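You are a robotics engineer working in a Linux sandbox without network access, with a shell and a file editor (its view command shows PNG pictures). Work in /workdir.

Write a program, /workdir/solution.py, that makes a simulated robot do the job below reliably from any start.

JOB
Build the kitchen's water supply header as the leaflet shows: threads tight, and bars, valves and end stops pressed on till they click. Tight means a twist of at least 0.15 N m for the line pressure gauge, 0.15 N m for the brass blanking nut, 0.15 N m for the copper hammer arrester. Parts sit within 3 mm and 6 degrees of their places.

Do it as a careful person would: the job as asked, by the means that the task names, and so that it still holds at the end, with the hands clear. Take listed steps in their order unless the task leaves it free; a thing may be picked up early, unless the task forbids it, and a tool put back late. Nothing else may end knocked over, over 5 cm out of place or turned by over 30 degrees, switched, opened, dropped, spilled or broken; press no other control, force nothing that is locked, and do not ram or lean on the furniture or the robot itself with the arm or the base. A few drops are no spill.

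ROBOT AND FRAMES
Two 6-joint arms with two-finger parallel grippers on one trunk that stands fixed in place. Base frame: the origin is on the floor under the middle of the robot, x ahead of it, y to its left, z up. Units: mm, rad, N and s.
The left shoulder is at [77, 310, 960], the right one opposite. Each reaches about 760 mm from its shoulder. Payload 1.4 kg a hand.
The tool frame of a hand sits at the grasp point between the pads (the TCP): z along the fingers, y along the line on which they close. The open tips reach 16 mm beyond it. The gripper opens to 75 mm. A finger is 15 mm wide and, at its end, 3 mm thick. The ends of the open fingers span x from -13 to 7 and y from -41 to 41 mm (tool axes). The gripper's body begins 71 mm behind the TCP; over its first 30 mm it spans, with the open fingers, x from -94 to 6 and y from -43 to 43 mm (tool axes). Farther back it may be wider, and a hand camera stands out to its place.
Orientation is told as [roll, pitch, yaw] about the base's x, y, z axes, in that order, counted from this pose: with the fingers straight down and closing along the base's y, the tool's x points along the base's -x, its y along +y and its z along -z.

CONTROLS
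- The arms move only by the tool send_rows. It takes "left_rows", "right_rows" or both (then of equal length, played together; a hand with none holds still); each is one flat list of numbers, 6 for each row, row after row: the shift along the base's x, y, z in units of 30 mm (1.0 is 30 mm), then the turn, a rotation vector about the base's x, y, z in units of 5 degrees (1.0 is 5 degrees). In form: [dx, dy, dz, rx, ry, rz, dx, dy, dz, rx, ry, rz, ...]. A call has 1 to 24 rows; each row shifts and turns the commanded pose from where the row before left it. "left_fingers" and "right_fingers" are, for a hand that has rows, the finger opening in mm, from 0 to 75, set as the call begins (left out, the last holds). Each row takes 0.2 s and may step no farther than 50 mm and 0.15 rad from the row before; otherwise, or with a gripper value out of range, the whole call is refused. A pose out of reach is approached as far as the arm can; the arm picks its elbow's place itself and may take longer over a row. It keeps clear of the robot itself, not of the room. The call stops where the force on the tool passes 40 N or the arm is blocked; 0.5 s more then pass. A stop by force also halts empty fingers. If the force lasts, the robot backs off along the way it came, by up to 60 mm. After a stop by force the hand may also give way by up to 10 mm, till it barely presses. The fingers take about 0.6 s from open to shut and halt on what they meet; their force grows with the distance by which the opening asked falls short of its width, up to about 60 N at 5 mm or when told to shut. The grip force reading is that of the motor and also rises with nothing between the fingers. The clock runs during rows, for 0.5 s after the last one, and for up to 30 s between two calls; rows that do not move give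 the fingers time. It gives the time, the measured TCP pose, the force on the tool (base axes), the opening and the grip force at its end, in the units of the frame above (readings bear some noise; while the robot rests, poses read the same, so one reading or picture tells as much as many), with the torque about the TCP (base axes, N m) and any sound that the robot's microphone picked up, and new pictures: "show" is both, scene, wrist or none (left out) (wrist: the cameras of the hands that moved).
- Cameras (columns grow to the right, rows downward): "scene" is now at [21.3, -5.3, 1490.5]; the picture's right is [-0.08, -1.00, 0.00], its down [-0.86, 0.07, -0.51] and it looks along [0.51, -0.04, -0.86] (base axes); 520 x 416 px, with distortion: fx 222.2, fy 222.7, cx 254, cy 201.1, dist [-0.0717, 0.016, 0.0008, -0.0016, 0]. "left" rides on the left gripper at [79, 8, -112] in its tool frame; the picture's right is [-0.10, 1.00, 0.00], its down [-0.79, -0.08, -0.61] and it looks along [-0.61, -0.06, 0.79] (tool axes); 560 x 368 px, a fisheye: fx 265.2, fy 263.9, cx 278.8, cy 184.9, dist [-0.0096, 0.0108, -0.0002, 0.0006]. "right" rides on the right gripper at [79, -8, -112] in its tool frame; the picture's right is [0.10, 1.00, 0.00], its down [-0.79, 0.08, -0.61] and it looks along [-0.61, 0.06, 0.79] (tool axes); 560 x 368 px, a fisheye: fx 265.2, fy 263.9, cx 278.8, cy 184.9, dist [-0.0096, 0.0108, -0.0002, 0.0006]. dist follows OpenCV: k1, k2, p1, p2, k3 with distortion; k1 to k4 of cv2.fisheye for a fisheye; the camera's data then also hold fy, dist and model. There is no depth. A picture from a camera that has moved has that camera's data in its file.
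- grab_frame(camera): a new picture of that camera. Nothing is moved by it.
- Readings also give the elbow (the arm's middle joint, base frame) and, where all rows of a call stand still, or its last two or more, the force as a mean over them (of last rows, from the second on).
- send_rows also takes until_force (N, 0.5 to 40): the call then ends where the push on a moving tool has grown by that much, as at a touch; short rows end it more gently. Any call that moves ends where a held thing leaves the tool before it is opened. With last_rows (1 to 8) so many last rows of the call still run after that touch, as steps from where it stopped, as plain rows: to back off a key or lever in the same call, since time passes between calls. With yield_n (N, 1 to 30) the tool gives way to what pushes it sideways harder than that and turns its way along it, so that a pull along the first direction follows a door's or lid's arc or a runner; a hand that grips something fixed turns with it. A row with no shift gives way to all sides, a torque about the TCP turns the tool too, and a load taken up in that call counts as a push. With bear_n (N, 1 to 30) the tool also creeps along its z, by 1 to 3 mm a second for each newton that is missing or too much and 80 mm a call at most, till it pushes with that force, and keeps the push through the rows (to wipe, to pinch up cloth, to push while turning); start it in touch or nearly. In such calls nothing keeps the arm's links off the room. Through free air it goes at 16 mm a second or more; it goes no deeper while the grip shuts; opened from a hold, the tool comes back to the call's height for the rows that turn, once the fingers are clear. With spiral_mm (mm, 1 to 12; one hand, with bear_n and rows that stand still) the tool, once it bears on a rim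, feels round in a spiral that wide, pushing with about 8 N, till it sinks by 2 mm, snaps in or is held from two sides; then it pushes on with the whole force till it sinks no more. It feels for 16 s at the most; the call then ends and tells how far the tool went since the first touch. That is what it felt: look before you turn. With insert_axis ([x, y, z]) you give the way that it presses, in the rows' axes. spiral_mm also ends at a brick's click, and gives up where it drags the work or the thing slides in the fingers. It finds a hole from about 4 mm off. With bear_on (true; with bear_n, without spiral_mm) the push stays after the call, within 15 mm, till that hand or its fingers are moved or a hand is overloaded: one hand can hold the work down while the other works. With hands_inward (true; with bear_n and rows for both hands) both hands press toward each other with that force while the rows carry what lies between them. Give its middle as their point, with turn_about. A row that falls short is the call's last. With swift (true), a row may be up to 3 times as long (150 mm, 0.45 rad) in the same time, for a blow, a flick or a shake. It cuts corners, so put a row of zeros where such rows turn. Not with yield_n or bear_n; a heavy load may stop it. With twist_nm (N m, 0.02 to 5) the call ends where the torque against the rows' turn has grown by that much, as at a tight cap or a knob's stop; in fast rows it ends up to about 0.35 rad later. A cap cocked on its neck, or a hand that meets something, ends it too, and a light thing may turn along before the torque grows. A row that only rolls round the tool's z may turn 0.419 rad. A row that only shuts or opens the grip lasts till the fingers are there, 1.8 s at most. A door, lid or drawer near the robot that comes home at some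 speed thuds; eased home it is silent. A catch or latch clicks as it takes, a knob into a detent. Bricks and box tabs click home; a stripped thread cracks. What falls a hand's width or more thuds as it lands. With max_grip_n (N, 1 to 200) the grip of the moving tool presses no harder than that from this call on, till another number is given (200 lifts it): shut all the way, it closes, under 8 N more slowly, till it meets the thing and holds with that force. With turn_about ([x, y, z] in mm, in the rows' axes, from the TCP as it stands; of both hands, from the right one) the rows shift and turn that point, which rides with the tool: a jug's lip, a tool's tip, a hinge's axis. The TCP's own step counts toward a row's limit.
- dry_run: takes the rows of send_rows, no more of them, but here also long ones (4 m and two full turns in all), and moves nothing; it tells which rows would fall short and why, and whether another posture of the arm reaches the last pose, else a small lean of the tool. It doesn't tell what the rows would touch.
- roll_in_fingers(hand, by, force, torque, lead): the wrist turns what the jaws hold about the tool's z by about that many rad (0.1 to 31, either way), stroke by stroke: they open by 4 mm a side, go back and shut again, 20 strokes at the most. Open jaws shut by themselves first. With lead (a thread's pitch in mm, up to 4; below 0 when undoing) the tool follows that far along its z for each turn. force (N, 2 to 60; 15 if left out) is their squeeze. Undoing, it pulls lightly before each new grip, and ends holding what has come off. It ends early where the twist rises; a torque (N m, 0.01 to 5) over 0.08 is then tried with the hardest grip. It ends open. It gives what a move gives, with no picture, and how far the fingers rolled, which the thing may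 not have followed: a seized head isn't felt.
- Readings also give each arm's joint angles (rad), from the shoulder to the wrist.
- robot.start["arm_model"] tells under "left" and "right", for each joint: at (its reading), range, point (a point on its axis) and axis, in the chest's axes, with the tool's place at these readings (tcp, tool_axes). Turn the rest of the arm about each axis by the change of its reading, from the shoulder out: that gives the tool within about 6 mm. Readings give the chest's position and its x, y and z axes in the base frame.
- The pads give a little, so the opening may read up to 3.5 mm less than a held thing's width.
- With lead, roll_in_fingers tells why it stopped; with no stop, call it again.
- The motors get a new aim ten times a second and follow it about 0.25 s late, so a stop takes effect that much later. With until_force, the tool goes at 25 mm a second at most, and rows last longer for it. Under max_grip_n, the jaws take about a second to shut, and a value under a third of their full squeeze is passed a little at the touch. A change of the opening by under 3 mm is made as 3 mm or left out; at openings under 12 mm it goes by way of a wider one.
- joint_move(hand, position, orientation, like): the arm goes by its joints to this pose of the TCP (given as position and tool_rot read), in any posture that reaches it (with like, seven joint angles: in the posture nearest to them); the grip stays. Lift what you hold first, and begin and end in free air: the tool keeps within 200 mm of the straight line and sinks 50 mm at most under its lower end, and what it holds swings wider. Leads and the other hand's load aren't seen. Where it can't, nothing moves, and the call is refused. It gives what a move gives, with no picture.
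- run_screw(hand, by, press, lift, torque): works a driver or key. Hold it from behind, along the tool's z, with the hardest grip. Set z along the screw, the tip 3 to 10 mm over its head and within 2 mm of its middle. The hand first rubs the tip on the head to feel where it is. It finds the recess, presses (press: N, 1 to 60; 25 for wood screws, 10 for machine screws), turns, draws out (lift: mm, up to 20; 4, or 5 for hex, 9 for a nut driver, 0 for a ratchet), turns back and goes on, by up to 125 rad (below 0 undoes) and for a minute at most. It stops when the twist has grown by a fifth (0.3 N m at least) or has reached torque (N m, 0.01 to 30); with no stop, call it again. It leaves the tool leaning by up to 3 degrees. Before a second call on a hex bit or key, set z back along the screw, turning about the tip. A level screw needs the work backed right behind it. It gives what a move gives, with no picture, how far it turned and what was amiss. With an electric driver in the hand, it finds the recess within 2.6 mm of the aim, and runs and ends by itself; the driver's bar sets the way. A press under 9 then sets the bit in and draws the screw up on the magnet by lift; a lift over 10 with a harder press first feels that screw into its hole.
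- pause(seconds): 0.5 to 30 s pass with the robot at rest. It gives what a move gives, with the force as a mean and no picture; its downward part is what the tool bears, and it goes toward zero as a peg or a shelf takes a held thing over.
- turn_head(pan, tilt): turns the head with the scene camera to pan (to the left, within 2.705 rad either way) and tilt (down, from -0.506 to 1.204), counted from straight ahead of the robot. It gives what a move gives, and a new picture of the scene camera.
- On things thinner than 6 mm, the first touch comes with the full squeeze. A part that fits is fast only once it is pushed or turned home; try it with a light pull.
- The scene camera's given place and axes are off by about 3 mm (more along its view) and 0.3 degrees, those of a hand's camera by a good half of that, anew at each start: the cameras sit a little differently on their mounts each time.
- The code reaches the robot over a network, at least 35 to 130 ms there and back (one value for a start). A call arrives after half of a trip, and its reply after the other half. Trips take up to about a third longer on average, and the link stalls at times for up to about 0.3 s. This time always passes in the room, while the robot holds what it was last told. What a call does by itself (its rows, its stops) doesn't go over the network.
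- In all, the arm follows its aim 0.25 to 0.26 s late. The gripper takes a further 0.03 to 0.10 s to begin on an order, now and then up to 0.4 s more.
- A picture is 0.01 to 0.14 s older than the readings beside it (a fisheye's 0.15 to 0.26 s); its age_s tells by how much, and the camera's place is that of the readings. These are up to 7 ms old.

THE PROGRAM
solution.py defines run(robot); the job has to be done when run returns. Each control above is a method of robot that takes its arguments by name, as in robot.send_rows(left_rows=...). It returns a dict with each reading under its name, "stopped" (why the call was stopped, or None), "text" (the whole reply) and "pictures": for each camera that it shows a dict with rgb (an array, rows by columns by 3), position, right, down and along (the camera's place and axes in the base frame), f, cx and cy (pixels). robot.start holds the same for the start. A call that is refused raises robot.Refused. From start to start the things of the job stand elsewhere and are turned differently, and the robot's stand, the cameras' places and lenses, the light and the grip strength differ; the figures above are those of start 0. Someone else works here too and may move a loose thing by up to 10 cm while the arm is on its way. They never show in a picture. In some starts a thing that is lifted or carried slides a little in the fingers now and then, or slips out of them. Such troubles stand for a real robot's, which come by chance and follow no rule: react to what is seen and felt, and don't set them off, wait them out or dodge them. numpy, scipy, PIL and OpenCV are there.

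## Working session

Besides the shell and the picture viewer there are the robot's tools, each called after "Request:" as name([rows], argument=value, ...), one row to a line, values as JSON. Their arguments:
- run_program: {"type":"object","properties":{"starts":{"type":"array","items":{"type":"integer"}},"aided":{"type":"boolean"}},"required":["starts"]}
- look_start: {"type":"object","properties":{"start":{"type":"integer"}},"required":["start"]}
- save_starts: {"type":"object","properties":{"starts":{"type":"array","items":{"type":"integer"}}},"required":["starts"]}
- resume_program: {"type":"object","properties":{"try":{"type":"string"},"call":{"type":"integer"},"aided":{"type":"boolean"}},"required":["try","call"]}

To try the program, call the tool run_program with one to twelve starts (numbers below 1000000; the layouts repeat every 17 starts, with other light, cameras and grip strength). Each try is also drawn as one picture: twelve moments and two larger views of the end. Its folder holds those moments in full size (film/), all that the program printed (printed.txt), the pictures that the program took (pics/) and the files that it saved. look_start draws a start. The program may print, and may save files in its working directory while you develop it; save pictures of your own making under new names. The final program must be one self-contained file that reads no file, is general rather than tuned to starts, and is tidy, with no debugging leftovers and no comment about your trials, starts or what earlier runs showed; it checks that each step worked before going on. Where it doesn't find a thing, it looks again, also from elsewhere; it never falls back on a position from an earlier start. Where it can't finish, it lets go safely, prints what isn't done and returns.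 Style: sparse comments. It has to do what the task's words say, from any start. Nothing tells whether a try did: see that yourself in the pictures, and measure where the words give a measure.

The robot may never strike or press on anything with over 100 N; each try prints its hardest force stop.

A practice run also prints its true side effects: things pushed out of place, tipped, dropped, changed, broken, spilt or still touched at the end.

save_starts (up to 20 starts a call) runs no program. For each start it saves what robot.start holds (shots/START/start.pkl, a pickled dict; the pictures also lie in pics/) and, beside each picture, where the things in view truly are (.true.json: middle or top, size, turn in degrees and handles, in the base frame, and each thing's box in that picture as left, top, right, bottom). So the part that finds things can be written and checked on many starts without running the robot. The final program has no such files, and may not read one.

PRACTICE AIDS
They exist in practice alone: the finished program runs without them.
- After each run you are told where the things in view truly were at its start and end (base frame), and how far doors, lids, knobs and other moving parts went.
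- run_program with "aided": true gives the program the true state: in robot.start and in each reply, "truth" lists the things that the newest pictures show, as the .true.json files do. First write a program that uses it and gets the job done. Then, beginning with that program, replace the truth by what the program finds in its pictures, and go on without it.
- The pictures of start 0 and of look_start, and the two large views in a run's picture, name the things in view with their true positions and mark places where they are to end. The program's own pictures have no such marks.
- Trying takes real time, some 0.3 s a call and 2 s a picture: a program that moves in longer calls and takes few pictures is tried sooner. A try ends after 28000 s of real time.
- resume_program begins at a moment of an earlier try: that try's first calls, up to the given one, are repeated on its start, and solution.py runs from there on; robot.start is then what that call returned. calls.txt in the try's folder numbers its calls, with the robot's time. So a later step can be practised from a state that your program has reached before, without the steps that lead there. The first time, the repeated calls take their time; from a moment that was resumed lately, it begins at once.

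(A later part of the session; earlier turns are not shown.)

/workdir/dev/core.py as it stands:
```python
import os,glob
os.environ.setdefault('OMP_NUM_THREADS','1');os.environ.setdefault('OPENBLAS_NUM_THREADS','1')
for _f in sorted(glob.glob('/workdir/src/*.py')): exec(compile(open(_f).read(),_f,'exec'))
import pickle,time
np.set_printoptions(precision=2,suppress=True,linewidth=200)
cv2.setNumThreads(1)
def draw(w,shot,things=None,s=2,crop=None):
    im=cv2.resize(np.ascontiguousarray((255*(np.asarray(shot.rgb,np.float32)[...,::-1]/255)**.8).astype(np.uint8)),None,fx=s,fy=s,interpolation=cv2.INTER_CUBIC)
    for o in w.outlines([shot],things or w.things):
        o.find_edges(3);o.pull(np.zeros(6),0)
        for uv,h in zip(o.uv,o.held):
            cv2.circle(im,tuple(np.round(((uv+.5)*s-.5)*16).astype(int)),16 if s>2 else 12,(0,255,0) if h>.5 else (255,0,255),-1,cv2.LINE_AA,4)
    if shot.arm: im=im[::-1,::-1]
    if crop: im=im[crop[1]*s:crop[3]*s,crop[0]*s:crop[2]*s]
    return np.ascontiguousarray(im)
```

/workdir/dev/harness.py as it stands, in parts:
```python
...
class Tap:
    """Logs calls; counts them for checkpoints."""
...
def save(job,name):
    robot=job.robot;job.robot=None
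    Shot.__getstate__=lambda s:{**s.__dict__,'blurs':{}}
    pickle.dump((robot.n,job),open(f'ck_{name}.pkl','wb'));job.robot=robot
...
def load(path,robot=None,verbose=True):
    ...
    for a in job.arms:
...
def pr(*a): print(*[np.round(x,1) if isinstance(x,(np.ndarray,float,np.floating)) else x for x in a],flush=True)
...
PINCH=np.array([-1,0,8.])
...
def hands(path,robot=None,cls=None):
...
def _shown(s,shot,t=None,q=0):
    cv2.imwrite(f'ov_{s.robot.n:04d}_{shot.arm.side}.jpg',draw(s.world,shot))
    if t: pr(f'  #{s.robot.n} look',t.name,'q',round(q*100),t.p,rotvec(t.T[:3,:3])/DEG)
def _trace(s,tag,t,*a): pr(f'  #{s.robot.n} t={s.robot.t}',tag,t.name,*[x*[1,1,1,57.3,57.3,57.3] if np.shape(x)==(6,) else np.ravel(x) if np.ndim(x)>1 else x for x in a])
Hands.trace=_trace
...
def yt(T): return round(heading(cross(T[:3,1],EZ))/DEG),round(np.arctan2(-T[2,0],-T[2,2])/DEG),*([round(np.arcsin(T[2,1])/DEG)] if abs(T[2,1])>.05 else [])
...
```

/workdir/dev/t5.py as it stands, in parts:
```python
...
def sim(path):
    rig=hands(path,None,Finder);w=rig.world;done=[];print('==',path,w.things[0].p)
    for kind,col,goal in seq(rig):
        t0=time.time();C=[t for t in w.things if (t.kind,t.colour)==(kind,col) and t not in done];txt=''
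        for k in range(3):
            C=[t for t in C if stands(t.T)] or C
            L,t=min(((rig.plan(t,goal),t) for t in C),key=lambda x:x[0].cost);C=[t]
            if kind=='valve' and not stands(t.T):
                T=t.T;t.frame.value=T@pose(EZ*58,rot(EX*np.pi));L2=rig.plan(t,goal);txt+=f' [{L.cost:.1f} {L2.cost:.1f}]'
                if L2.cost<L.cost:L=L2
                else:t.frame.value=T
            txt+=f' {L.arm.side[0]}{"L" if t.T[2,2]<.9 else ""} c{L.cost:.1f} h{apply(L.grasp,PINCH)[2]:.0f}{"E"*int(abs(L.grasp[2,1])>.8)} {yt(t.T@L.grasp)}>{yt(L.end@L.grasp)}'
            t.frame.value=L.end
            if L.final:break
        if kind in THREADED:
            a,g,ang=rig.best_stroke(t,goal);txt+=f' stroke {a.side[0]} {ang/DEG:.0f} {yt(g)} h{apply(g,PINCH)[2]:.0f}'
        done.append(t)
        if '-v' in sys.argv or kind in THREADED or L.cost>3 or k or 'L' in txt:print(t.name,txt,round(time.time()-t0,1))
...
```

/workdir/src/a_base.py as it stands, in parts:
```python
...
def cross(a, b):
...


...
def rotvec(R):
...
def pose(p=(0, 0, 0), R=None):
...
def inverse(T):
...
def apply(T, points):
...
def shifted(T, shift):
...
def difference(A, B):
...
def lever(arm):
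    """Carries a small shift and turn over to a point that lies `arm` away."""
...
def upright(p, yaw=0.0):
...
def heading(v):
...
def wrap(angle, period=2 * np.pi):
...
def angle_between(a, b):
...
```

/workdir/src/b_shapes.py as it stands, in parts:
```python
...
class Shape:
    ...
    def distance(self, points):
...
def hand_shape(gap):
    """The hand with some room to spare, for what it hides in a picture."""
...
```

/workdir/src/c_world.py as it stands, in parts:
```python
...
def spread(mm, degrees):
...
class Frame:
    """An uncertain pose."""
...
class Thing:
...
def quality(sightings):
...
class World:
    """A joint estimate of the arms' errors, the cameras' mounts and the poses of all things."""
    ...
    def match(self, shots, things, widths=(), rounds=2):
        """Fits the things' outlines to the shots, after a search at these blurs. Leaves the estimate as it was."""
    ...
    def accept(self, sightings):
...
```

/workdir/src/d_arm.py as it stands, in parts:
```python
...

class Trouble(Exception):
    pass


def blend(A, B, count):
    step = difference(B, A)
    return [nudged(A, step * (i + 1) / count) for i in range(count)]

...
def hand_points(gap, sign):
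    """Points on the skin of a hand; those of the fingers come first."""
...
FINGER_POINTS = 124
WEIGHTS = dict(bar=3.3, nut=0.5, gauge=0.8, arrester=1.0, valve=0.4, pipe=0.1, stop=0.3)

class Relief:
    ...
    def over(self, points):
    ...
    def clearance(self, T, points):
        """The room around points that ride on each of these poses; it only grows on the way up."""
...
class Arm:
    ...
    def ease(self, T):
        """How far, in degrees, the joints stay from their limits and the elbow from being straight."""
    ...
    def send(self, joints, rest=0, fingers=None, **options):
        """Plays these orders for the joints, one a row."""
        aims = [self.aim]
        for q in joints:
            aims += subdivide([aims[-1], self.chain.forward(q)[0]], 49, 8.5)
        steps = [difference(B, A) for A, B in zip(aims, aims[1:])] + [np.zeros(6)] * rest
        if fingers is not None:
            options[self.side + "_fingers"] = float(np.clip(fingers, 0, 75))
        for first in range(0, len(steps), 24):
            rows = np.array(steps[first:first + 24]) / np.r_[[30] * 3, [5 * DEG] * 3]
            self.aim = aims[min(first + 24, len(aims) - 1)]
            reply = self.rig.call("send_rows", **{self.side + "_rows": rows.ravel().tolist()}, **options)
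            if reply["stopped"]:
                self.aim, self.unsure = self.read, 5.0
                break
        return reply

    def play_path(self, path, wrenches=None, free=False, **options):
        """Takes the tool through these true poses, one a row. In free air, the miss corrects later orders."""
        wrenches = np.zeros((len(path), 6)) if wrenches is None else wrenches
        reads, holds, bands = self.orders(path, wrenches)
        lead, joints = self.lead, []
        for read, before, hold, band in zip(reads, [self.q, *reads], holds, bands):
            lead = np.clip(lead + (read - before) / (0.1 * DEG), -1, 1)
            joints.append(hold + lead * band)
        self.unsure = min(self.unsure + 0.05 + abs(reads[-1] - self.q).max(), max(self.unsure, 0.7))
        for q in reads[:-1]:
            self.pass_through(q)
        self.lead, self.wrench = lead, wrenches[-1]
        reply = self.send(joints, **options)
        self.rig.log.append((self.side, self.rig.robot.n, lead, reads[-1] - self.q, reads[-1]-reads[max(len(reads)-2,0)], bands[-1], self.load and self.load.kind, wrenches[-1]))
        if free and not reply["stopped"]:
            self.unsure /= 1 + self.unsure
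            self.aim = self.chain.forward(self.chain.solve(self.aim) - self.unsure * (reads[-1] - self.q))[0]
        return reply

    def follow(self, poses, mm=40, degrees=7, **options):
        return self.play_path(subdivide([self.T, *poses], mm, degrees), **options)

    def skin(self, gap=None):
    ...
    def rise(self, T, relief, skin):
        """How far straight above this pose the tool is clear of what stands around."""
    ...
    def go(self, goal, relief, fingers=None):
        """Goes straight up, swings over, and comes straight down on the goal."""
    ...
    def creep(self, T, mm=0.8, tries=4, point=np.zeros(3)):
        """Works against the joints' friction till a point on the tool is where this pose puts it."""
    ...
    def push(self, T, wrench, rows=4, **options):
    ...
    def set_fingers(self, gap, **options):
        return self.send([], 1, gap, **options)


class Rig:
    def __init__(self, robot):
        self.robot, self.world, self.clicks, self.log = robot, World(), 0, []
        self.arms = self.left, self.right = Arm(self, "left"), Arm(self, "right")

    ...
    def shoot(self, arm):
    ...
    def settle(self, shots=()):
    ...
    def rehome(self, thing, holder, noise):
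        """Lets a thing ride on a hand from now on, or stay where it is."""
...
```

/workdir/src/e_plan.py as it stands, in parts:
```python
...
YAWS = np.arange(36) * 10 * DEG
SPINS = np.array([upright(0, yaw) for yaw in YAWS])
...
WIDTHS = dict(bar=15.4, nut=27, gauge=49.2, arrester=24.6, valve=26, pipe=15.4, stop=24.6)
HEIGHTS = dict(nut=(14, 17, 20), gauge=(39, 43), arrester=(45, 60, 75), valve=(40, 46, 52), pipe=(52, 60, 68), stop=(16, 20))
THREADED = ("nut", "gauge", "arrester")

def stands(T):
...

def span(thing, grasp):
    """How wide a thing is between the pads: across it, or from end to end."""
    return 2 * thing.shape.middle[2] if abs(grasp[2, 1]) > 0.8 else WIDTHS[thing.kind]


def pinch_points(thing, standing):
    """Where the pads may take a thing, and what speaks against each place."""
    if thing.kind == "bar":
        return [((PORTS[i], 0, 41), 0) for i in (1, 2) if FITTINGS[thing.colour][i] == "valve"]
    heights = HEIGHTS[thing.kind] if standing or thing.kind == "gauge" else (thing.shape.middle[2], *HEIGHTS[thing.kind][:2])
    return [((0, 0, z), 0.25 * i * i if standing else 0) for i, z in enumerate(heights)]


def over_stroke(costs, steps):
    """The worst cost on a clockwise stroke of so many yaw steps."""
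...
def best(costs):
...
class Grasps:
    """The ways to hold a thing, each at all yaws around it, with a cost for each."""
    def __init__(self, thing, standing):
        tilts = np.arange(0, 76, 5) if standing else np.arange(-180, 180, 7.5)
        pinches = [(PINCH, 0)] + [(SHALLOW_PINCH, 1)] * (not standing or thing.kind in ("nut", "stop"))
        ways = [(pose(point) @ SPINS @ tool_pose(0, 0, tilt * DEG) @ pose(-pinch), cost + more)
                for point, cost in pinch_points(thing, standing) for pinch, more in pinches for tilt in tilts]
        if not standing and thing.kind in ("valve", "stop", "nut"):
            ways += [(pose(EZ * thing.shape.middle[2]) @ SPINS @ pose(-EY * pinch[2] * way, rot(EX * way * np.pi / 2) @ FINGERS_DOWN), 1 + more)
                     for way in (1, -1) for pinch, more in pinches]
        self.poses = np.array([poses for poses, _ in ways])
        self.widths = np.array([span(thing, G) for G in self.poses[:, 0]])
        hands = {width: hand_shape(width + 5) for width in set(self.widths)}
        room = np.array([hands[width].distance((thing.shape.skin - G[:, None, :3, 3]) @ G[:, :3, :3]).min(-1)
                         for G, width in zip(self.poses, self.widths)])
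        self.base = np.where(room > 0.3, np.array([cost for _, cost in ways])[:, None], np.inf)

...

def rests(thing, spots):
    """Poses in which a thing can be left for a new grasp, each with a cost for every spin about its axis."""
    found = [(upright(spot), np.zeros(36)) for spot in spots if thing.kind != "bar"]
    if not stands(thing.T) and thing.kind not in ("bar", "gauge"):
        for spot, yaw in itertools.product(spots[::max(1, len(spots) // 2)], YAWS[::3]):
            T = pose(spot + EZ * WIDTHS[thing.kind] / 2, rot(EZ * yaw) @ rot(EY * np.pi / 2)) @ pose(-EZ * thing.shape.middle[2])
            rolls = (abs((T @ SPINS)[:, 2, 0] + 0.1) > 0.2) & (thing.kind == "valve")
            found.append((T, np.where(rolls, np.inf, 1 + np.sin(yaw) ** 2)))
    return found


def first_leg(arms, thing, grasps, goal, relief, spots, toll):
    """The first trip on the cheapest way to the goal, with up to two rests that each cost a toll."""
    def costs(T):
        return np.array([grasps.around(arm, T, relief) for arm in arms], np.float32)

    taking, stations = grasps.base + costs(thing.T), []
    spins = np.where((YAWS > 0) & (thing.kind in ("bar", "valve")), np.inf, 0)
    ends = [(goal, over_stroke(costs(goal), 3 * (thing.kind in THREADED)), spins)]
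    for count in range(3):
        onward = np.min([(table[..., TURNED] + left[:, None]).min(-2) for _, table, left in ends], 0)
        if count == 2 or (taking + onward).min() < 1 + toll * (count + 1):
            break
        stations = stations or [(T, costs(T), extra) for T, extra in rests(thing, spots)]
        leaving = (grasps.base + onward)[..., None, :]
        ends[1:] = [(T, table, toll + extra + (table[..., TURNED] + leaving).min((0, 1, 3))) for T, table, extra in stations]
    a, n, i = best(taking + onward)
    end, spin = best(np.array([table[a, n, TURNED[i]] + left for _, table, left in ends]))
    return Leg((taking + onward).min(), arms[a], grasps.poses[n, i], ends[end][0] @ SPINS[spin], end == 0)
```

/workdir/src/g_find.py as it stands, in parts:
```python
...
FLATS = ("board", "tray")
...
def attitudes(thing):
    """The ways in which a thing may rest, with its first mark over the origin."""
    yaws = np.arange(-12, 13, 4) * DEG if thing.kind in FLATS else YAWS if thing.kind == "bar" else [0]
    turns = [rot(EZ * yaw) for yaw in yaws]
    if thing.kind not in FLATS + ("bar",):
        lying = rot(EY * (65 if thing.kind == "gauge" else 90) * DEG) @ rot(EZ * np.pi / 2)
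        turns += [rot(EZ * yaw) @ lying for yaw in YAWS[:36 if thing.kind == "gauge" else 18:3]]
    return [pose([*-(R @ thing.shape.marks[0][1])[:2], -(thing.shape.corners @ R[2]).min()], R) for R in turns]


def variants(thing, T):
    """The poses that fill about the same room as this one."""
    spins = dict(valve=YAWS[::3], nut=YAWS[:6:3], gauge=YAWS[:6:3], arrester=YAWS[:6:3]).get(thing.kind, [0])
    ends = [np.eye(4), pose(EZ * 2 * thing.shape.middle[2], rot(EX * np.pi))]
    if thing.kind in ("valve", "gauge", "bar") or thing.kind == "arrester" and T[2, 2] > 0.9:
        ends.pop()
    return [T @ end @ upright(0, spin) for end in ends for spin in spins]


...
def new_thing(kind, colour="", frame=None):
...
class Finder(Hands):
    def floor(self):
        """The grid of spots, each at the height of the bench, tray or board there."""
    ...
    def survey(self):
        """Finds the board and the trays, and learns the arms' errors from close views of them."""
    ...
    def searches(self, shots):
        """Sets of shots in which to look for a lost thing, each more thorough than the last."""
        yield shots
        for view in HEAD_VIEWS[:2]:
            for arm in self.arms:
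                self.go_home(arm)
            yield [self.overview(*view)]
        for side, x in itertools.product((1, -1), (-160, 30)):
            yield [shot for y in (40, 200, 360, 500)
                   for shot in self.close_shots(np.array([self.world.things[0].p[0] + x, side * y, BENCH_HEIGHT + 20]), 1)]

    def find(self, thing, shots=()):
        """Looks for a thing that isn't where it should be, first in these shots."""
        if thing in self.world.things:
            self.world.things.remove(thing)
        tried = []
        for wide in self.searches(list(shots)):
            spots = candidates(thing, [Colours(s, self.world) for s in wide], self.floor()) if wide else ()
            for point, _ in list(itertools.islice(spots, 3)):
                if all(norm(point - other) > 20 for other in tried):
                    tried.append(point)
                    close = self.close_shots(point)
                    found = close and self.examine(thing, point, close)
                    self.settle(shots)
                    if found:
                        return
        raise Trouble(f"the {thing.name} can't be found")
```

```bash
cd /workdir && python3 - <<'E'
import re
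p='src/d_arm.py';s=open(p).read()
s=s.replace('''class Trouble(Exception):
    pass
''','''class Trouble(Exception):
    pass


class Stopped(Trouble):
    """The robot ended a move early."""
''')
s=s.replace('''                self.aim, self.unsure = self.read, 5.0
                break
        return reply
''','''                self.aim, self.unsure, self.wrench = self.read, 5.0, np.zeros(6)
                raise Stopped(reply["stopped"])
''')
s=re.sub(r'        self.rig.log.append.*\n','',s)
s=s.replace('''        reply = self.send(joints, **options)
        if free and not reply["stopped"]:''','''        self.send(joints, **options)
        if free:''')
s=s.replace('''(reads[-1] - self.q))[0]
        return reply
''','''(reads[-1] - self.q))[0]
''')
s=s.replace("return self.play_path(","self.play_path(").replace("return self.send(","self.send(")
s=s.replace("self.robot, self.world, self.clicks, self.log = robot, World(), 0, []","self.robot, self.world, self.clicks = robot, World(), 0")
open(p,'w').write(s)

p='src/e_plan.py';s=open(p).read()
s=s.replace('''THREADED = (''','''LYING_HEIGHTS = dict(nut=(11.5, 14, 17), gauge=(39, 43), arrester=(45, 60), valve=(29, 40, 46, 56), pipe=(37, 52, 60), stop=(13, 16, 20))
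THREADED = (''')
s=s.replace('''    heights = HEIGHTS[thing.kind] if standing or thing.kind == "gauge" else (thing.shape.middle[2], *HEIGHTS[thing.kind][:2])
    return [((0, 0, z), 0.25 * i * i if standing else 0) for i, z in enumerate(heights)]
''','''    if standing:
        return [((0, 0, z), 0.25 * i * i) for i, z in enumerate(HEIGHTS[thing.kind])]
    return [((0, 0, z), float(z > 2 * thing.shape.middle[2] - 5)) for z in LYING_HEIGHTS[thing.kind]]
''')
s=s.replace('''        hands = {width: hand_shape(width + 5) for width in set(self.widths)}
        room = np.array([hands[width].distance((thing.shape.skin - G[:, None, :3, 3]) @ G[:, :3, :3]).min(-1)
                         for G, width in zip(self.poses, self.widths)])
''','''        hands = {width: [hand_shape(width + spare) for spare in (5, 16)] for width in set(self.widths)}
        room = np.array([np.min([hand.distance((thing.shape.skin - G[:, None, :3, 3]) @ G[:, :3, :3]) for hand in hands[width]], (0, 2))
                         for G, width in zip(self.poses, self.widths)])
''')
s=s.replace('''    found = [(upright(spot), np.zeros(36)) for spot in spots if thing.kind != "bar"]
    if not stands(thing.T) and thing.kind not in ("bar", "gauge"):''','''    found = [(upright(spot), np.zeros(36)) for spot in spots]
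    if not stands(thing.T) and thing.kind not in ("bar", "gauge"):''')
s=s.replace('''    found = [(upright(spot), np.zeros(36)) for spot in spots]
''','''    spins = np.where((abs(np.sin(YAWS)) < 0.97) & (thing.kind == "bar"), np.inf, 0)
    found = [(upright(spot), spins) for spot in spots]
''')
open(p,'w').write(s)
E
cat > src/f_work.py <<'E'
# ---------------------------------------------------------------- handling

# How far over its seat a part first meets its mate, and below what height it has surely slipped in.
MATES = dict(bar=(22, 16), valve=(18, 14.8), pipe=(21, 17), stop=(18.6, 13.5),
             nut=(11.4, 9.9), gauge=(11.4, 9.9), arrester=(11.4, 9.9))
PITCH = 1.5


class Lost(Trouble):
    """A thing isn't where it was thought to be."""

    def __init__(self, thing, how):
        super().__init__(f"the {thing.name} {how}")
        self.thing = thing


def orbit(T, centre, angle, step=8):
    count = int(abs(angle) / DEG / step) + 1
    return [upright(centre, a) @ pose(-centre) @ T for a in np.linspace(0, angle, count + 1)[1:]]


def downward(forces):
    return -np.outer(forces, np.eye(6)[2])


def offsets(thing, seat):
    """Where a part's foot, or both ends of a bar, lie from the seat."""
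    return apply(inverse(seat) @ thing.T, [[-120, 0, 0], [120, 0, 0]] if thing.kind == "bar" else [[0, 0, 0]])


def mated(thing, seat):
    off = offsets(thing, seat)
    return stands(thing.T) and norm(off[:, :2], axis=1).max() < 4 and off[:, 2].max() < MATES[thing.kind][1]


def resting_doubts(thing):
    if stands(thing.T) and thing.kind != "bar":
        return [([1, 1, 0.2], [0.3, 0.3, 2]), ([4, 4, 1], [1, 1, 15])]
    return [([1, 1, 0.3], 0.3 if thing.kind == "bar" else 2), ([4, 4, 2], 2 if thing.kind == "bar" else 8)]


class Hands(Rig):
    def __init__(self, robot):
        super().__init__(robot)
        self.known_grasps = {}

    def go_home(self, arm):
        if norm(arm.T[:3, 3] - arm.home[:3, 3]) > 30:
            arm.go(arm.home, self.relief())

    def clear_for(self, arm):
        self.go_home(self.left if arm is self.right else self.right)

    def look(self, arm, thing, doubts):
        """Takes a picture and learns from it. Tells if it shows this thing, within one of these doubts about its pose."""
        shot, world, found = self.shoot(arm), self.world, []
        for mm, degrees in doubts:
            frame = thing.frame
            self.rehome(thing, thing.holder, spread(mm, degrees))
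            found = world.match([shot], [thing], (6, 3, 1.5) if np.max(mm) > 3 else (3, 1.5))
            if quality(found) > 0.45:
                world.accept(found)
                break
            thing.frame = frame
        near = [t for t in world.things if t is not thing and norm(t.p - arm.T[:3, 3]) < 200 + t.shape.reach]
        world.accept([s for s in world.match([shot], near) if s.held > 0.4 * s.count])
        self.settle()
        self.shown(shot, thing, quality(found), mm)
        return quality(found) > 0.45

    def spots(self, thing, relief):
        """Free spots on the bench in front of the board."""
        spots = apply(self.world.things[0].T, [[x, y, -18] for x in (-150, -190) for y in range(-120, 121, 40)])
        around = RING * ([25, 165, 0] if thing.kind == "bar" else 16)
        return [s for s in spots if relief.over(s + around)[:, -1].max() < s[2] + 2]

    def grasps(self, thing):
        key = thing.name, stands(thing.T)
        if key not in self.known_grasps:
            self.known_grasps[key] = Grasps(thing, key[1])
        return self.known_grasps[key]

    def plan(self, thing, goal, toll=2):
        relief, frame = self.relief([thing]), thing.frame
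        ends = [frame.value]
        if thing.kind == "valve" and thing.T[2, 2] < 0.7:
            ends.append(end_over_end(thing, thing.T))
        legs = [first_leg(self.arms, Thing(thing.kind, thing.colour, thing.shape, Frame(T)), self.grasps(thing),
                          goal, relief, self.spots(thing, relief), toll) for T in ends]
        choice = np.argmin([leg.cost for leg in legs])
        if choice:
            shift = lever(ends[1][:3, 3] - thing.p)
            thing.frame = self.world.add(Frame(ends[1]), spread(0.1, 0.1), [(frame, shift)])
        return legs[choice]

    def opening(self, arm, thing, poses):
        """The finger gap that leaves the most room around a thing."""
        relief, width = self.relief([thing]), span(thing, inverse(thing.T) @ poses[0])
        spares = np.array([7, 10, 14, 18, 24, 30][:6 if stands(thing.T) else 4])
        fingers = [hand_points(width + spare, arm.sign)[:FINGER_POINTS] for spare in spares]
        room = np.minimum(spares / 2, [relief.clearance(np.array(poses), points).min() + 2 for points in fingers])
        return min(75, width + spares[np.argmax(room + spares / 100)])

    def reach(self, arm, thing, grasp, gap):
        """Brings the open fingers around a thing, if a look from above it finds it in place."""
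        self.clear_for(arm)
        relief, tool = self.relief(), thing.T @ grasp
        above = max(25, arm.rise(tool, relief, arm.skin(gap)))
        arm.go(shifted(tool, EZ * above), relief, gap)
        if not self.look(arm, thing, resting_doubts(thing)):
            raise Lost(thing, "isn't where it was")
        if stands(thing.T) and thing.kind not in ("bar", "valve"):
            grasp = upright(0, heading((inverse(thing.T) @ tool)[:3, 1]) - heading(grasp[:3, 1])) @ grasp
        aside = (thing.T @ grasp)[:3, 3] - tool[:3, 3]
        tool = thing.T @ grasp
        arm.follow([shifted(tool, EZ * above)] * int(norm(aside) > 3) + [tool], mm=12, rest=1, free=True)
        arm.creep(tool, 1.4, point=PINCH)

    def take(self, arm, thing, grasp):
        self.reach(arm, thing, grasp, self.opening(arm, thing, [thing.T @ grasp]))
        arm.set_fingers(0)
        self.rehome(thing, arm, spread(1, 1.5))
        self.check_grip(arm)

    def check_grip(self, arm):
        thing = arm.load
        if arm.gap < min(WIDTHS[thing.kind], span(thing, inverse(thing.frame.value))) - 7:
            self.rehome(thing, None, spread(1, 1))
            raise Lost(thing, "isn't in the fingers")

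    def check_load(self, arm):
        self.check_grip(arm)
        if not self.look(arm, arm.load, [(1, 2), ([4, 1, 4], [2, 8, 4]), ([7, 2, 7], [4, 20, 10])]):
            raise Trouble(f"the {arm.load.name} can't be made out in the fingers")

    def release(self, arm, T):
        """Takes the force off the held thing, lets go of it and rises clear."""
        thing = arm.load
        arm.push(T, [0, 0, -WEIGHTS[thing.kind]], 2 + int(abs(arm.wrench[2]) / 5))
        gap = self.opening(arm, thing, [T])
        self.rehome(thing, None, spread(0.7, 1))
        arm.wrench = np.zeros(6)
        arm.set_fingers(gap)
        self.withdraw(arm, T)

    def withdraw(self, arm, T):
        arm.follow([shifted(T, EZ * max(25, arm.rise(T, self.relief(), arm.skin())))], mm=12, rest=1, free=True)

    @staticmethod
    def holding(arm, T, height=0.0, aside=0.0):
        """The tool's pose that puts the held thing at this pose, or over it."""
        return shifted(T, EZ * height + aside) @ inverse(arm.load.frame.value)

    def leeway(self, arm, tools):
        """The lesser of the joints' ease and of the room around the hand, at each of these poses."""
        return np.minimum(arm.ease(tools), self.relief().clearance(tools, hand_points(arm.gap + 7, arm.sign)))

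    def set_down(self, arm, T):
        thing = arm.load
        arm.go(self.holding(arm, T, 14), self.relief())
        self.check_load(arm)
        arm.follow([self.holding(arm, T, 4)], mm=4, free=True)
        arm.play_path([self.holding(arm, T, h) for h in (2, 0, -1, -1)], downward([0, 0, 1, 2]))
        self.release(arm, self.holding(arm, T))
        thing.frame.value = shifted(T, (apply(thing.T, thing.shape.middle) - apply(T, thing.shape.middle)) * [1, 1, 0])
        if not self.look(arm, thing, [([1.5, 1.5, 0.5], [0.3, 0.3, 3])] + resting_doubts(thing)[1:]):
            raise Lost(thing, "didn't stay where it was put")

    def put_away(self, arm):
        """Sets the held thing down wherever the present grip allows."""
        thing = arm.load
        choices = rests(thing, self.spots(thing, self.relief()), lying=True)
        poses = np.array([T @ SPINS for T, _ in choices]).reshape(-1, 4, 4)
        tools = poses @ inverse(thing.frame.value)
        costs = np.ravel([extra for _, extra in choices]) + 30 / np.maximum(self.leeway(arm, tools), 0.01) + tools[:, 2, 2]
        self.set_down(arm, poses[costs.argmin()])

    def lower(self, arm, place):
        """Brings the held thing down on its mate, trying around the aim till it slips in."""
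        thing = arm.load
        lip = MATES[thing.kind][0]
        arm.go(self.holding(arm, place(), lip + 11), self.relief())
        for attempt in range(14):
            if attempt % 2 == 0:
                self.check_load(arm)
            if self.leeway(arm, self.holding(arm, place(), 3)) < 0:
                raise Trouble(f"the {thing.name} sits badly in the fingers")
            aside = RING[7 * attempt % 20] * np.clip(0.3 * (attempt - 2), 0, 1.8)
            T = self.holding(arm, place(), lip, aside)
            arm.follow([shifted(T, EZ * 4)], mm=4, free=True)
            arm.creep(shifted(T, EZ * 4), point=thing.frame.value[:3, 3])
            if thing.kind == "bar":
                arm.follow([shifted(T, -EZ * 10)], mm=3, rest=1)
            else:
                arm.play_path([shifted(T, EZ * h) for h in (1.5, -1, -1, -1, -1, -1)], downward([0, 0, 1, 2.5, 4, 4]), rest=1)
            if thing.kind in THREADED or thing.kind == "bar" or mated(thing, place()):
                self.check_load(arm)
            self.trace("lower", thing, attempt, offsets(thing, place()), difference(thing.T, place()))
            if mated(thing, place()):
                return
            arm.push(T, [0, 0, 0], 2)
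            arm.follow([shifted(T, EZ * 11)], mm=5, free=True)
        raise Trouble(f"the {thing.name} doesn't go in")

    def press(self, arm, place, clicks):
        """Pushes the held thing home, harder and harder till it clicks; a pipe only has to reach its stop."""
        thing = arm.load
        for force in (4, 9, 14, 19, 24, 28, 32):
            T = self.holding(arm, place())
            path = blend(arm.T, T, 4) if force == 4 else [T] * 3
            arm.play_path(path, downward(np.linspace(-arm.wrench[2], force, len(path) + 1)[1:]), rest=1)
            height = offsets(thing, place())[:, 2].max()
            self.trace("press", thing, force, arm.force, difference(thing.T, place()))
            if self.clicks > clicks or thing.kind == "pipe" and force > 4 and height < 2:
                break
        self.release(arm, T)

    def catch_thread(self, arm, place):
        """Gives the held part a first turn while bearing on it."""
        height = offsets(arm.load, place())[0, 2]
        path = np.array(orbit(self.holding(arm, place(), height), place()[:3, 3], -60 * DEG, 6))
        path = path[:max(2, np.cumprod(self.leeway(arm, path) > 1.5).sum())]
        arm.play_path(path, downward([4] * len(path)))
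        self.check_load(arm)
        self.release(arm, path[-1])

    def best_stroke(self, thing, seat):
        grasps, relief, choices = self.grasps(thing), self.relief([thing]), []
        for arm in self.arms:
            costs = grasps.base + np.maximum(*(grasps.around(arm, upright(p), relief) for p in (thing.p, seat[:3, 3])))
            for steps in (3, 4, 6, 9, 12):
                stroke = over_stroke(costs, steps)
                choices.append((stroke.min() + 20 / steps, arm, grasps.poses[best(stroke)], YAWS[steps]))
        return min(choices, key=lambda choice: choice[0])[1:]

    def stroke(self, arm, start, centre, angle, free_twist):
        """Grips and turns clockwise. Once the free twist is given, it goes in short pieces and ends where the twist grows."""
        path, twists = orbit(start, centre, -angle, 8 if free_twist is None else 4), []
        pieces = [[start] * 3 + path] if free_twist is None else [[start] * 3] + [path[i:i + 3] for i in range(0, len(path), 3)]
        for piece in pieces:
            arm.play_path(piece, downward([3] * len(piece)), fingers=0)
            twists.append(arm.torque[2] + cross(arm.T[:3, 3] - centre, arm.force)[2] / 1000)
            self.trace("turn", arm, difference(arm.T, piece[-1]), arm.torque[2] * 10, twists[-1] * 10, arm.force, arm.gap)
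            if free_twist is not None and is_tight(np.array(twists[1:]) - free_twist):
                break
        return piece[-1], twists[free_twist is not None:]

    def screw(self, thing, place):
        """Turns a part that has caught its thread, stroke by stroke, till it is tight."""
        arm, grasp, angle = self.best_stroke(thing, place())
        height = offsets(thing, place())[0, 2]
        start = pose(place()[:3, 3] + EZ * height) @ grasp
        gap = self.opening(arm, thing, orbit(start, place()[:3, 3], -angle))
        self.trace("stroke", thing, arm.side, apply(grasp, PINCH), angle / DEG, gap)
        self.reach(arm, thing, inverse(thing.T) @ start, gap)
        free, lowest, idle = [0.07], np.inf, 0
        for count in itertools.count(1):
            centre = place()[:3, 3]
            start = pose(centre + EZ * max(height, 0)) @ grasp
            arm.creep(start, 3, point=PINCH)
            end, twists = self.stroke(arm, start, centre, angle, np.median(free) if height < 1 else None)
            tight = is_tight(np.array(twists) - np.median(free))
            turned = wrap(heading(start[:3, 1]) - heading(end[:3, 1]))
            arm.play_path([end] * 3 + orbit(end, centre, turned), fingers=gap, rest=1, free=True)
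            height, idle = height - PITCH * turned / (2 * np.pi), idle + turned
            thing.frame.value = upright([*thing.p[:2], centre[2] + height], heading(thing.T[:3, 0]) - turned)
            if tight or count % 4 == 0 or height < 1.5:
                if not self.look(arm, thing, [([0.3, 0.3, 1], [1, 1, 15]), (2, [3, 3, 20])]) or not mated(thing, place()):
                    raise Lost(thing, "has left its thread")
                height = offsets(thing, place())[0, 2]
                if height < lowest - 0.5:
                    lowest, idle = height, 0
            self.trace("screw", thing, count, height, int(tight), idle / DEG, np.median(free) * 10)
            if height > 0.5:
                free += twists
            if tight and height < 1.2:
                return self.withdraw(arm, start)
            if idle > 3.2 * np.pi:
                raise Trouble(f"the {thing.name} doesn't get tight")
E
python3 - <<'E'
p='/workdir/src/f_work.py';s=open(p).read()
s=s.replace('''def resting_doubts(thing):''','''def is_tight(twists):
    """Whether these twists beyond the free run, in N m, end well over what is asked."""
    return any(len(twists) >= count and twists[-count:].mean() > least for count, least in ((1, 0.35), (2, 0.26), (4, 0.19)))


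def resting_doubts(thing):''')
open(p,'w').write(s)
p='/workdir/src/e_plan.py';s=open(p).read()
s=s.replace('def rests(thing, spots):','def rests(thing, spots, lying):').replace('if not stands(thing.T) and thing.kind not in ("bar", "gauge"):','if lying and thing.kind not in ("bar", "gauge"):')
s=s.replace('in rests(thing, spots)]','in rests(thing, spots, not stands(thing.T))]')
s=s.replace('''def span(thing, grasp):''','''def end_over_end(thing, T):
    return T @ pose(EZ * 2 * thing.shape.middle[2], rot(EX * np.pi))


def span(thing, grasp):''')
open(p,'w').write(s)
p='/workdir/src/g_find.py';s=open(p).read()
s=s.replace('''    ends = [np.eye(4), pose(EZ * 2 * thing.shape.middle[2], rot(EX * np.pi))]
    if thing.kind in ("valve", "gauge", "bar") or thing.kind == "arrester" and T[2, 2] > 0.9:
        ends.pop()
    return [T @ end @ upright(0, spin) for end in ends for spin in spins]
''','''    one_way = thing.kind in ("valve", "gauge", "bar") or thing.kind == "arrester" and stands(T)
    return [end @ upright(0, spin) for end in ([T] if one_way else [T, end_over_end(thing, T)]) for spin in spins]
''')
s=s.replace('''    if thing.kind not in FLATS + ("bar",):
''','''    if thing.kind == "bar":
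        turns += [turn @ rot(EX * side * np.pi / 2) for turn in turns for side in (1, -1)]
    elif thing.kind not in FLATS:
''')
s=s.replace('''        yield shots
        for view''','''        yield shots or [self.shoot(arm) for arm in self.arms]
        for view''')
s=s.replace("self.floor()) if wide else ()","self.floor()) if wide else ()")
open(p,'w').write(s)
E
cat > src/h_job.py <<'E'
# ---------------------------------------------------------------- the job

OUTLETS = (("red", 1), ("red", 0), ("blue", 1), ("blue", 2), ("blue", 0))
STEPS = ([("bar", "red", None), ("bar", "blue", None), ("nut", "red", 2), ("gauge", "blue", 3)]
         + [("valve", *outlet) for outlet in OUTLETS] + [("arrester", "red", 3)]
         + [(kind, *outlet) for kind in ("pipe", "stop") for outlet in OUTLETS])


def part_for(step):
    kind, row, _ = step
    return kind, row if kind in ("bar", "valve", "pipe") else ""


def describe(step):
    kind, row, port = step
    return f"the {row} bar" if port is None else f"the {kind} at port {port + 1} of the {row} bar"


class Job(Finder):
    def __init__(self, robot):
        super().__init__(robot)
        self.parts, self.fitted = [], {}

    def take_stock(self):
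        shots = self.survey()
        self.parts = [t for t in self.world.things if t.kind not in FLATS]
        missing = [part_for(step) for step in STEPS]
        for thing in self.parts:
            missing.remove((thing.kind, thing.colour))
        # Parts with colours of their own come first, so that their brass isn't taken for the nut or a stop.
        for part in sorted(missing, key=lambda part: ("bar", "arrester", "gauge", "valve", "pipe", "nut", "stop").index(part[0])):
            self.parts.append(new_thing(*part))
            try:
                self.find(self.parts[-1], shots)
            except Trouble as trouble:
                self.recover(trouble)
        self.settle()

    def seat(self, step):
        kind, row, port = step
        if kind == "bar":
            return self.world.things[0].T @ upright([ROW if row == "red" else -ROW, 0, 8.4], -np.pi / 2)
        T = self.fitted["bar", row, None].T @ upright([PORTS[port], 0, 27.8], -np.pi / 2)
        if kind in ("pipe", "stop"):
            mate = self.fitted["valve" if kind == "pipe" else "pipe", row, port]
            return upright(apply(mate.T, EZ * (2 * mate.shape.middle[2] - MATES[kind][0])) if kind == "pipe" else
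                           apply(mate.T, EZ * 75) - EZ * MATES[kind][0])
        return T

    def in_place(self, thing, seat):
        off, turn = offsets(thing, seat), rotvec((inverse(seat) @ thing.T)[:3, :3])
        self.trace("check", thing, off, turn / DEG)
        return (norm(off[:, :2], axis=1).max() < 2.5 and off[:, 2].max() < 1.8 and angle_between(thing.T[:3, 2], EZ) < 5 * DEG
                and (thing.kind not in ("bar", "valve") or abs(turn[2]) < 4.5 * DEG))

    def choose(self, step):
        """The loose part for this step that is the easiest to bring."""
        loose = [t for t in self.parts if (t.kind, t.colour) == part_for(step) and t not in self.fitted.values()]
        known = [t for t in loose if t in self.world.things]
        handy = [t for t in known if stands(t.T)] or known or loose[:1]
        return handy[0] if len(handy) == 1 else min(handy, key=lambda t: self.plan(t, self.seat(step)).cost)

    def fetch(self, thing, step):
        """Takes a part in a grip that suits its seat. Gives the arm, and the place as it is known at any time."""
        for toll in (2, 4, 8, 16, 32):
            leg = self.plan(thing, self.seat(step), toll)
            self.trace("leg", thing, leg)
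            if not np.isfinite(leg.cost):
                break
            spin = inverse(self.seat(step)) @ leg.end
            self.take(leg.arm, thing, leg.grasp)
            if leg.final:
                return leg.arm, lambda: self.seat(step) @ spin
            self.set_down(leg.arm, leg.end)
        raise Trouble(f"there is no way to take the {thing.name}")

    def push_on(self, thing, step):
        started = mated(thing, self.seat(step))
        arm, place = self.fetch(thing, step)
        clicks = self.clicks
        if not started:
            self.lower(arm, place)
        self.press(arm, place, clicks)
        if not self.look(arm, thing, [([0.7, 0.7, 1.5], [1, 1, 2] if thing.kind != "bar" else 0.5), ([2, 2, 5], 4)]):
            raise Lost(thing, "didn't stay on")
        if not self.in_place(thing, self.seat(step)):
            raise Trouble(f"the {thing.name} isn't home")
        if thing.kind != "pipe" and self.clicks == clicks:
            raise Trouble(f"the {thing.name} hasn't clicked")

    def screw_on(self, thing, step):
        if not mated(thing, self.seat(step)):
            arm, place = self.fetch(thing, step)
            self.lower(arm, place)
            self.catch_thread(arm, place)
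        self.screw(thing, lambda: self.seat(step))

    def recover(self, trouble):
        """Gets both hands empty and clear."""
        print(trouble)
        if isinstance(trouble, Lost) and trouble.thing in self.world.things:
            self.world.things.remove(trouble.thing)
        for arm in self.arms:
            try:
                if arm.load:
                    self.check_grip(arm)
                    self.put_away(arm)
            except Trouble as further:
                self.recover(further) if not arm.load else self.release(arm, arm.T)

    def mount(self, step):
        thing = self.choose(step)
        for _ in range(6):
            try:
                if thing not in self.world.things:
                    self.find(thing)
                (self.screw_on if thing.kind in THREADED else self.push_on)(thing, step)
                self.fitted[step] = thing
                return
            except Trouble as trouble:
                self.recover(trouble)
        raise Trouble(f"{describe(step)} won't go on")

    def build(self):
        if not self.parts:
            self.take_stock()
            self.trace("save", "stock")
        for step in STEPS:
            if step not in self.fitted:
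                self.mount(step)
                self.trace("save", step)
        for arm in self.arms:
            self.go_home(arm)


def run(robot):
    job = Job(robot)
    try:
        job.build()
    except Trouble as trouble:
        print(trouble)
    left = [describe(step) for step in STEPS if step not in job.fitted]
    print("Not done: " + ", ".join(left) if left else "The header is built.")
E
cat >> dev/harness.py <<'E'
def _shown(s,shot,t=None,q=0,mm=0):
    cv2.imwrite(f'ov_{s.robot.n:04d}_{shot.arm.side}.jpg',draw(s.world,shot),[cv2.IMWRITE_JPEG_QUALITY,80])
    pr(f'  #{s.robot.n} look',t.name,'q',round(q*100),'doubt',np.max(mm),t.p,rotvec(t.T[:3,:3])/DEG,*(['inhand',apply(inverse(t.frame.value),PINCH),yt(inverse(t.frame.value))] if t.holder else []))
def _trace(s,tag,t,*a):
    if tag=='save':
        s.known_grasps,k={},s.known_grasps;save(s,t if isinstance(t,str) else '%02d'%STEPS.index(t));s.known_grasps=k
        print('   cpu',round(time.process_time()),flush=True);return
    if tag=='leg':return leg(a[0],t)
    if tag=='review':return print(t.name,a[0],end='; ')
    pr(f'  #{s.robot.n} t={s.robot.t}',tag,getattr(t,'name',None) or t.side,*[x*[1,1,1,57.3,57.3,57.3] if np.shape(x)==(6,) and tag not in('lower','check') or tag=='lower' and x is a[-1] else np.ravel(x) if np.ndim(x)>1 else x for x in a])
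Hands.trace=_trace;Hands.shown=_shown
def full(robot,ck=None):
    if ck: job=hands(ck,robot,Job);job.known_grasps={}
    else: job=Job(Tap(robot,0,False))
    job.robot.verbose=True
    try: job.build()
    except Trouble as e: print('GAVE UP',e)
    print('DONE',len(job.fitted),'of',len(STEPS),'t',job.robot.t,'cpu',round(time.process_time()))
E
sed -i "s/^SKIP=(/SKIP=('taken',/" dev/harness.py
cat > solution.py <<'E'
import sys; sys.path.insert(0,'/workdir/dev')
from harness import *
def run(robot): full(robot)
E
cd dev && python3 - <<'E'
s=open('t5.py').read()
a=s.index("            if kind=='valve' and not stands");b=s.index("            txt+=f' {L.arm")
s=s[:a]+s[b:]
s=s.replace("done=[];","done=[];rig.known_grasps={};")
open('t5.py','w').write(s)
E
time python3 t5.py 022_start46/ck_found.pkl 022_start40/ck_found.pkl
```

```text
== 022_start46/ck_found.pkl [586.98  -0.72 757.32]
nut  l c1.8 h17 (-57, 55)>(0, 55) stroke r 90 (70, 55) h20 0.4
gauge  r c0.4 h39 (39, 35)>(50, 35) stroke r 120 (80, 35) h39 0.2
red valve  rL c10.6 h29E (-3, 15)>(120, 0) lL c4.0 h59 (-150, -15, 10)>(-80, 75) 19.5
blue valve  rL c10.9 h29E (-1, 38)>(30, 50) rL c3.4 h59 (120, -15)>(100, 75) 19.7
arrester  l c2.6 h45 (-1, 25)>(-50, 25) r c0.4 h45 (80, 45)>(40, 45) stroke r 90 (70, 55) h60 1.3
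== 022_start40/ck_found.pkl [589.32  -1.74 757.35]
nut  r c1.6 h17 (85, 45)>(40, 45) stroke r 90 (70, 50) h17 0.5
gauge  r c0.3 h39 (55, 35)>(50, 35) stroke r 120 (80, 35) h39 0.2
red valve  rL c9.3 h59 (9, -4)>(20, 68) l c0.5 h40 (-100, 40)>(-10, 40) 10.0
arrester  l c2.6 h45 (2, 25)>(-30, 25) r c0.4 h45 (10, 40)>(40, 40) stroke r 90 (70, 50) h45 1.2
real	1m1.331s
user	0m58.429s
sys	0m2.780s
```

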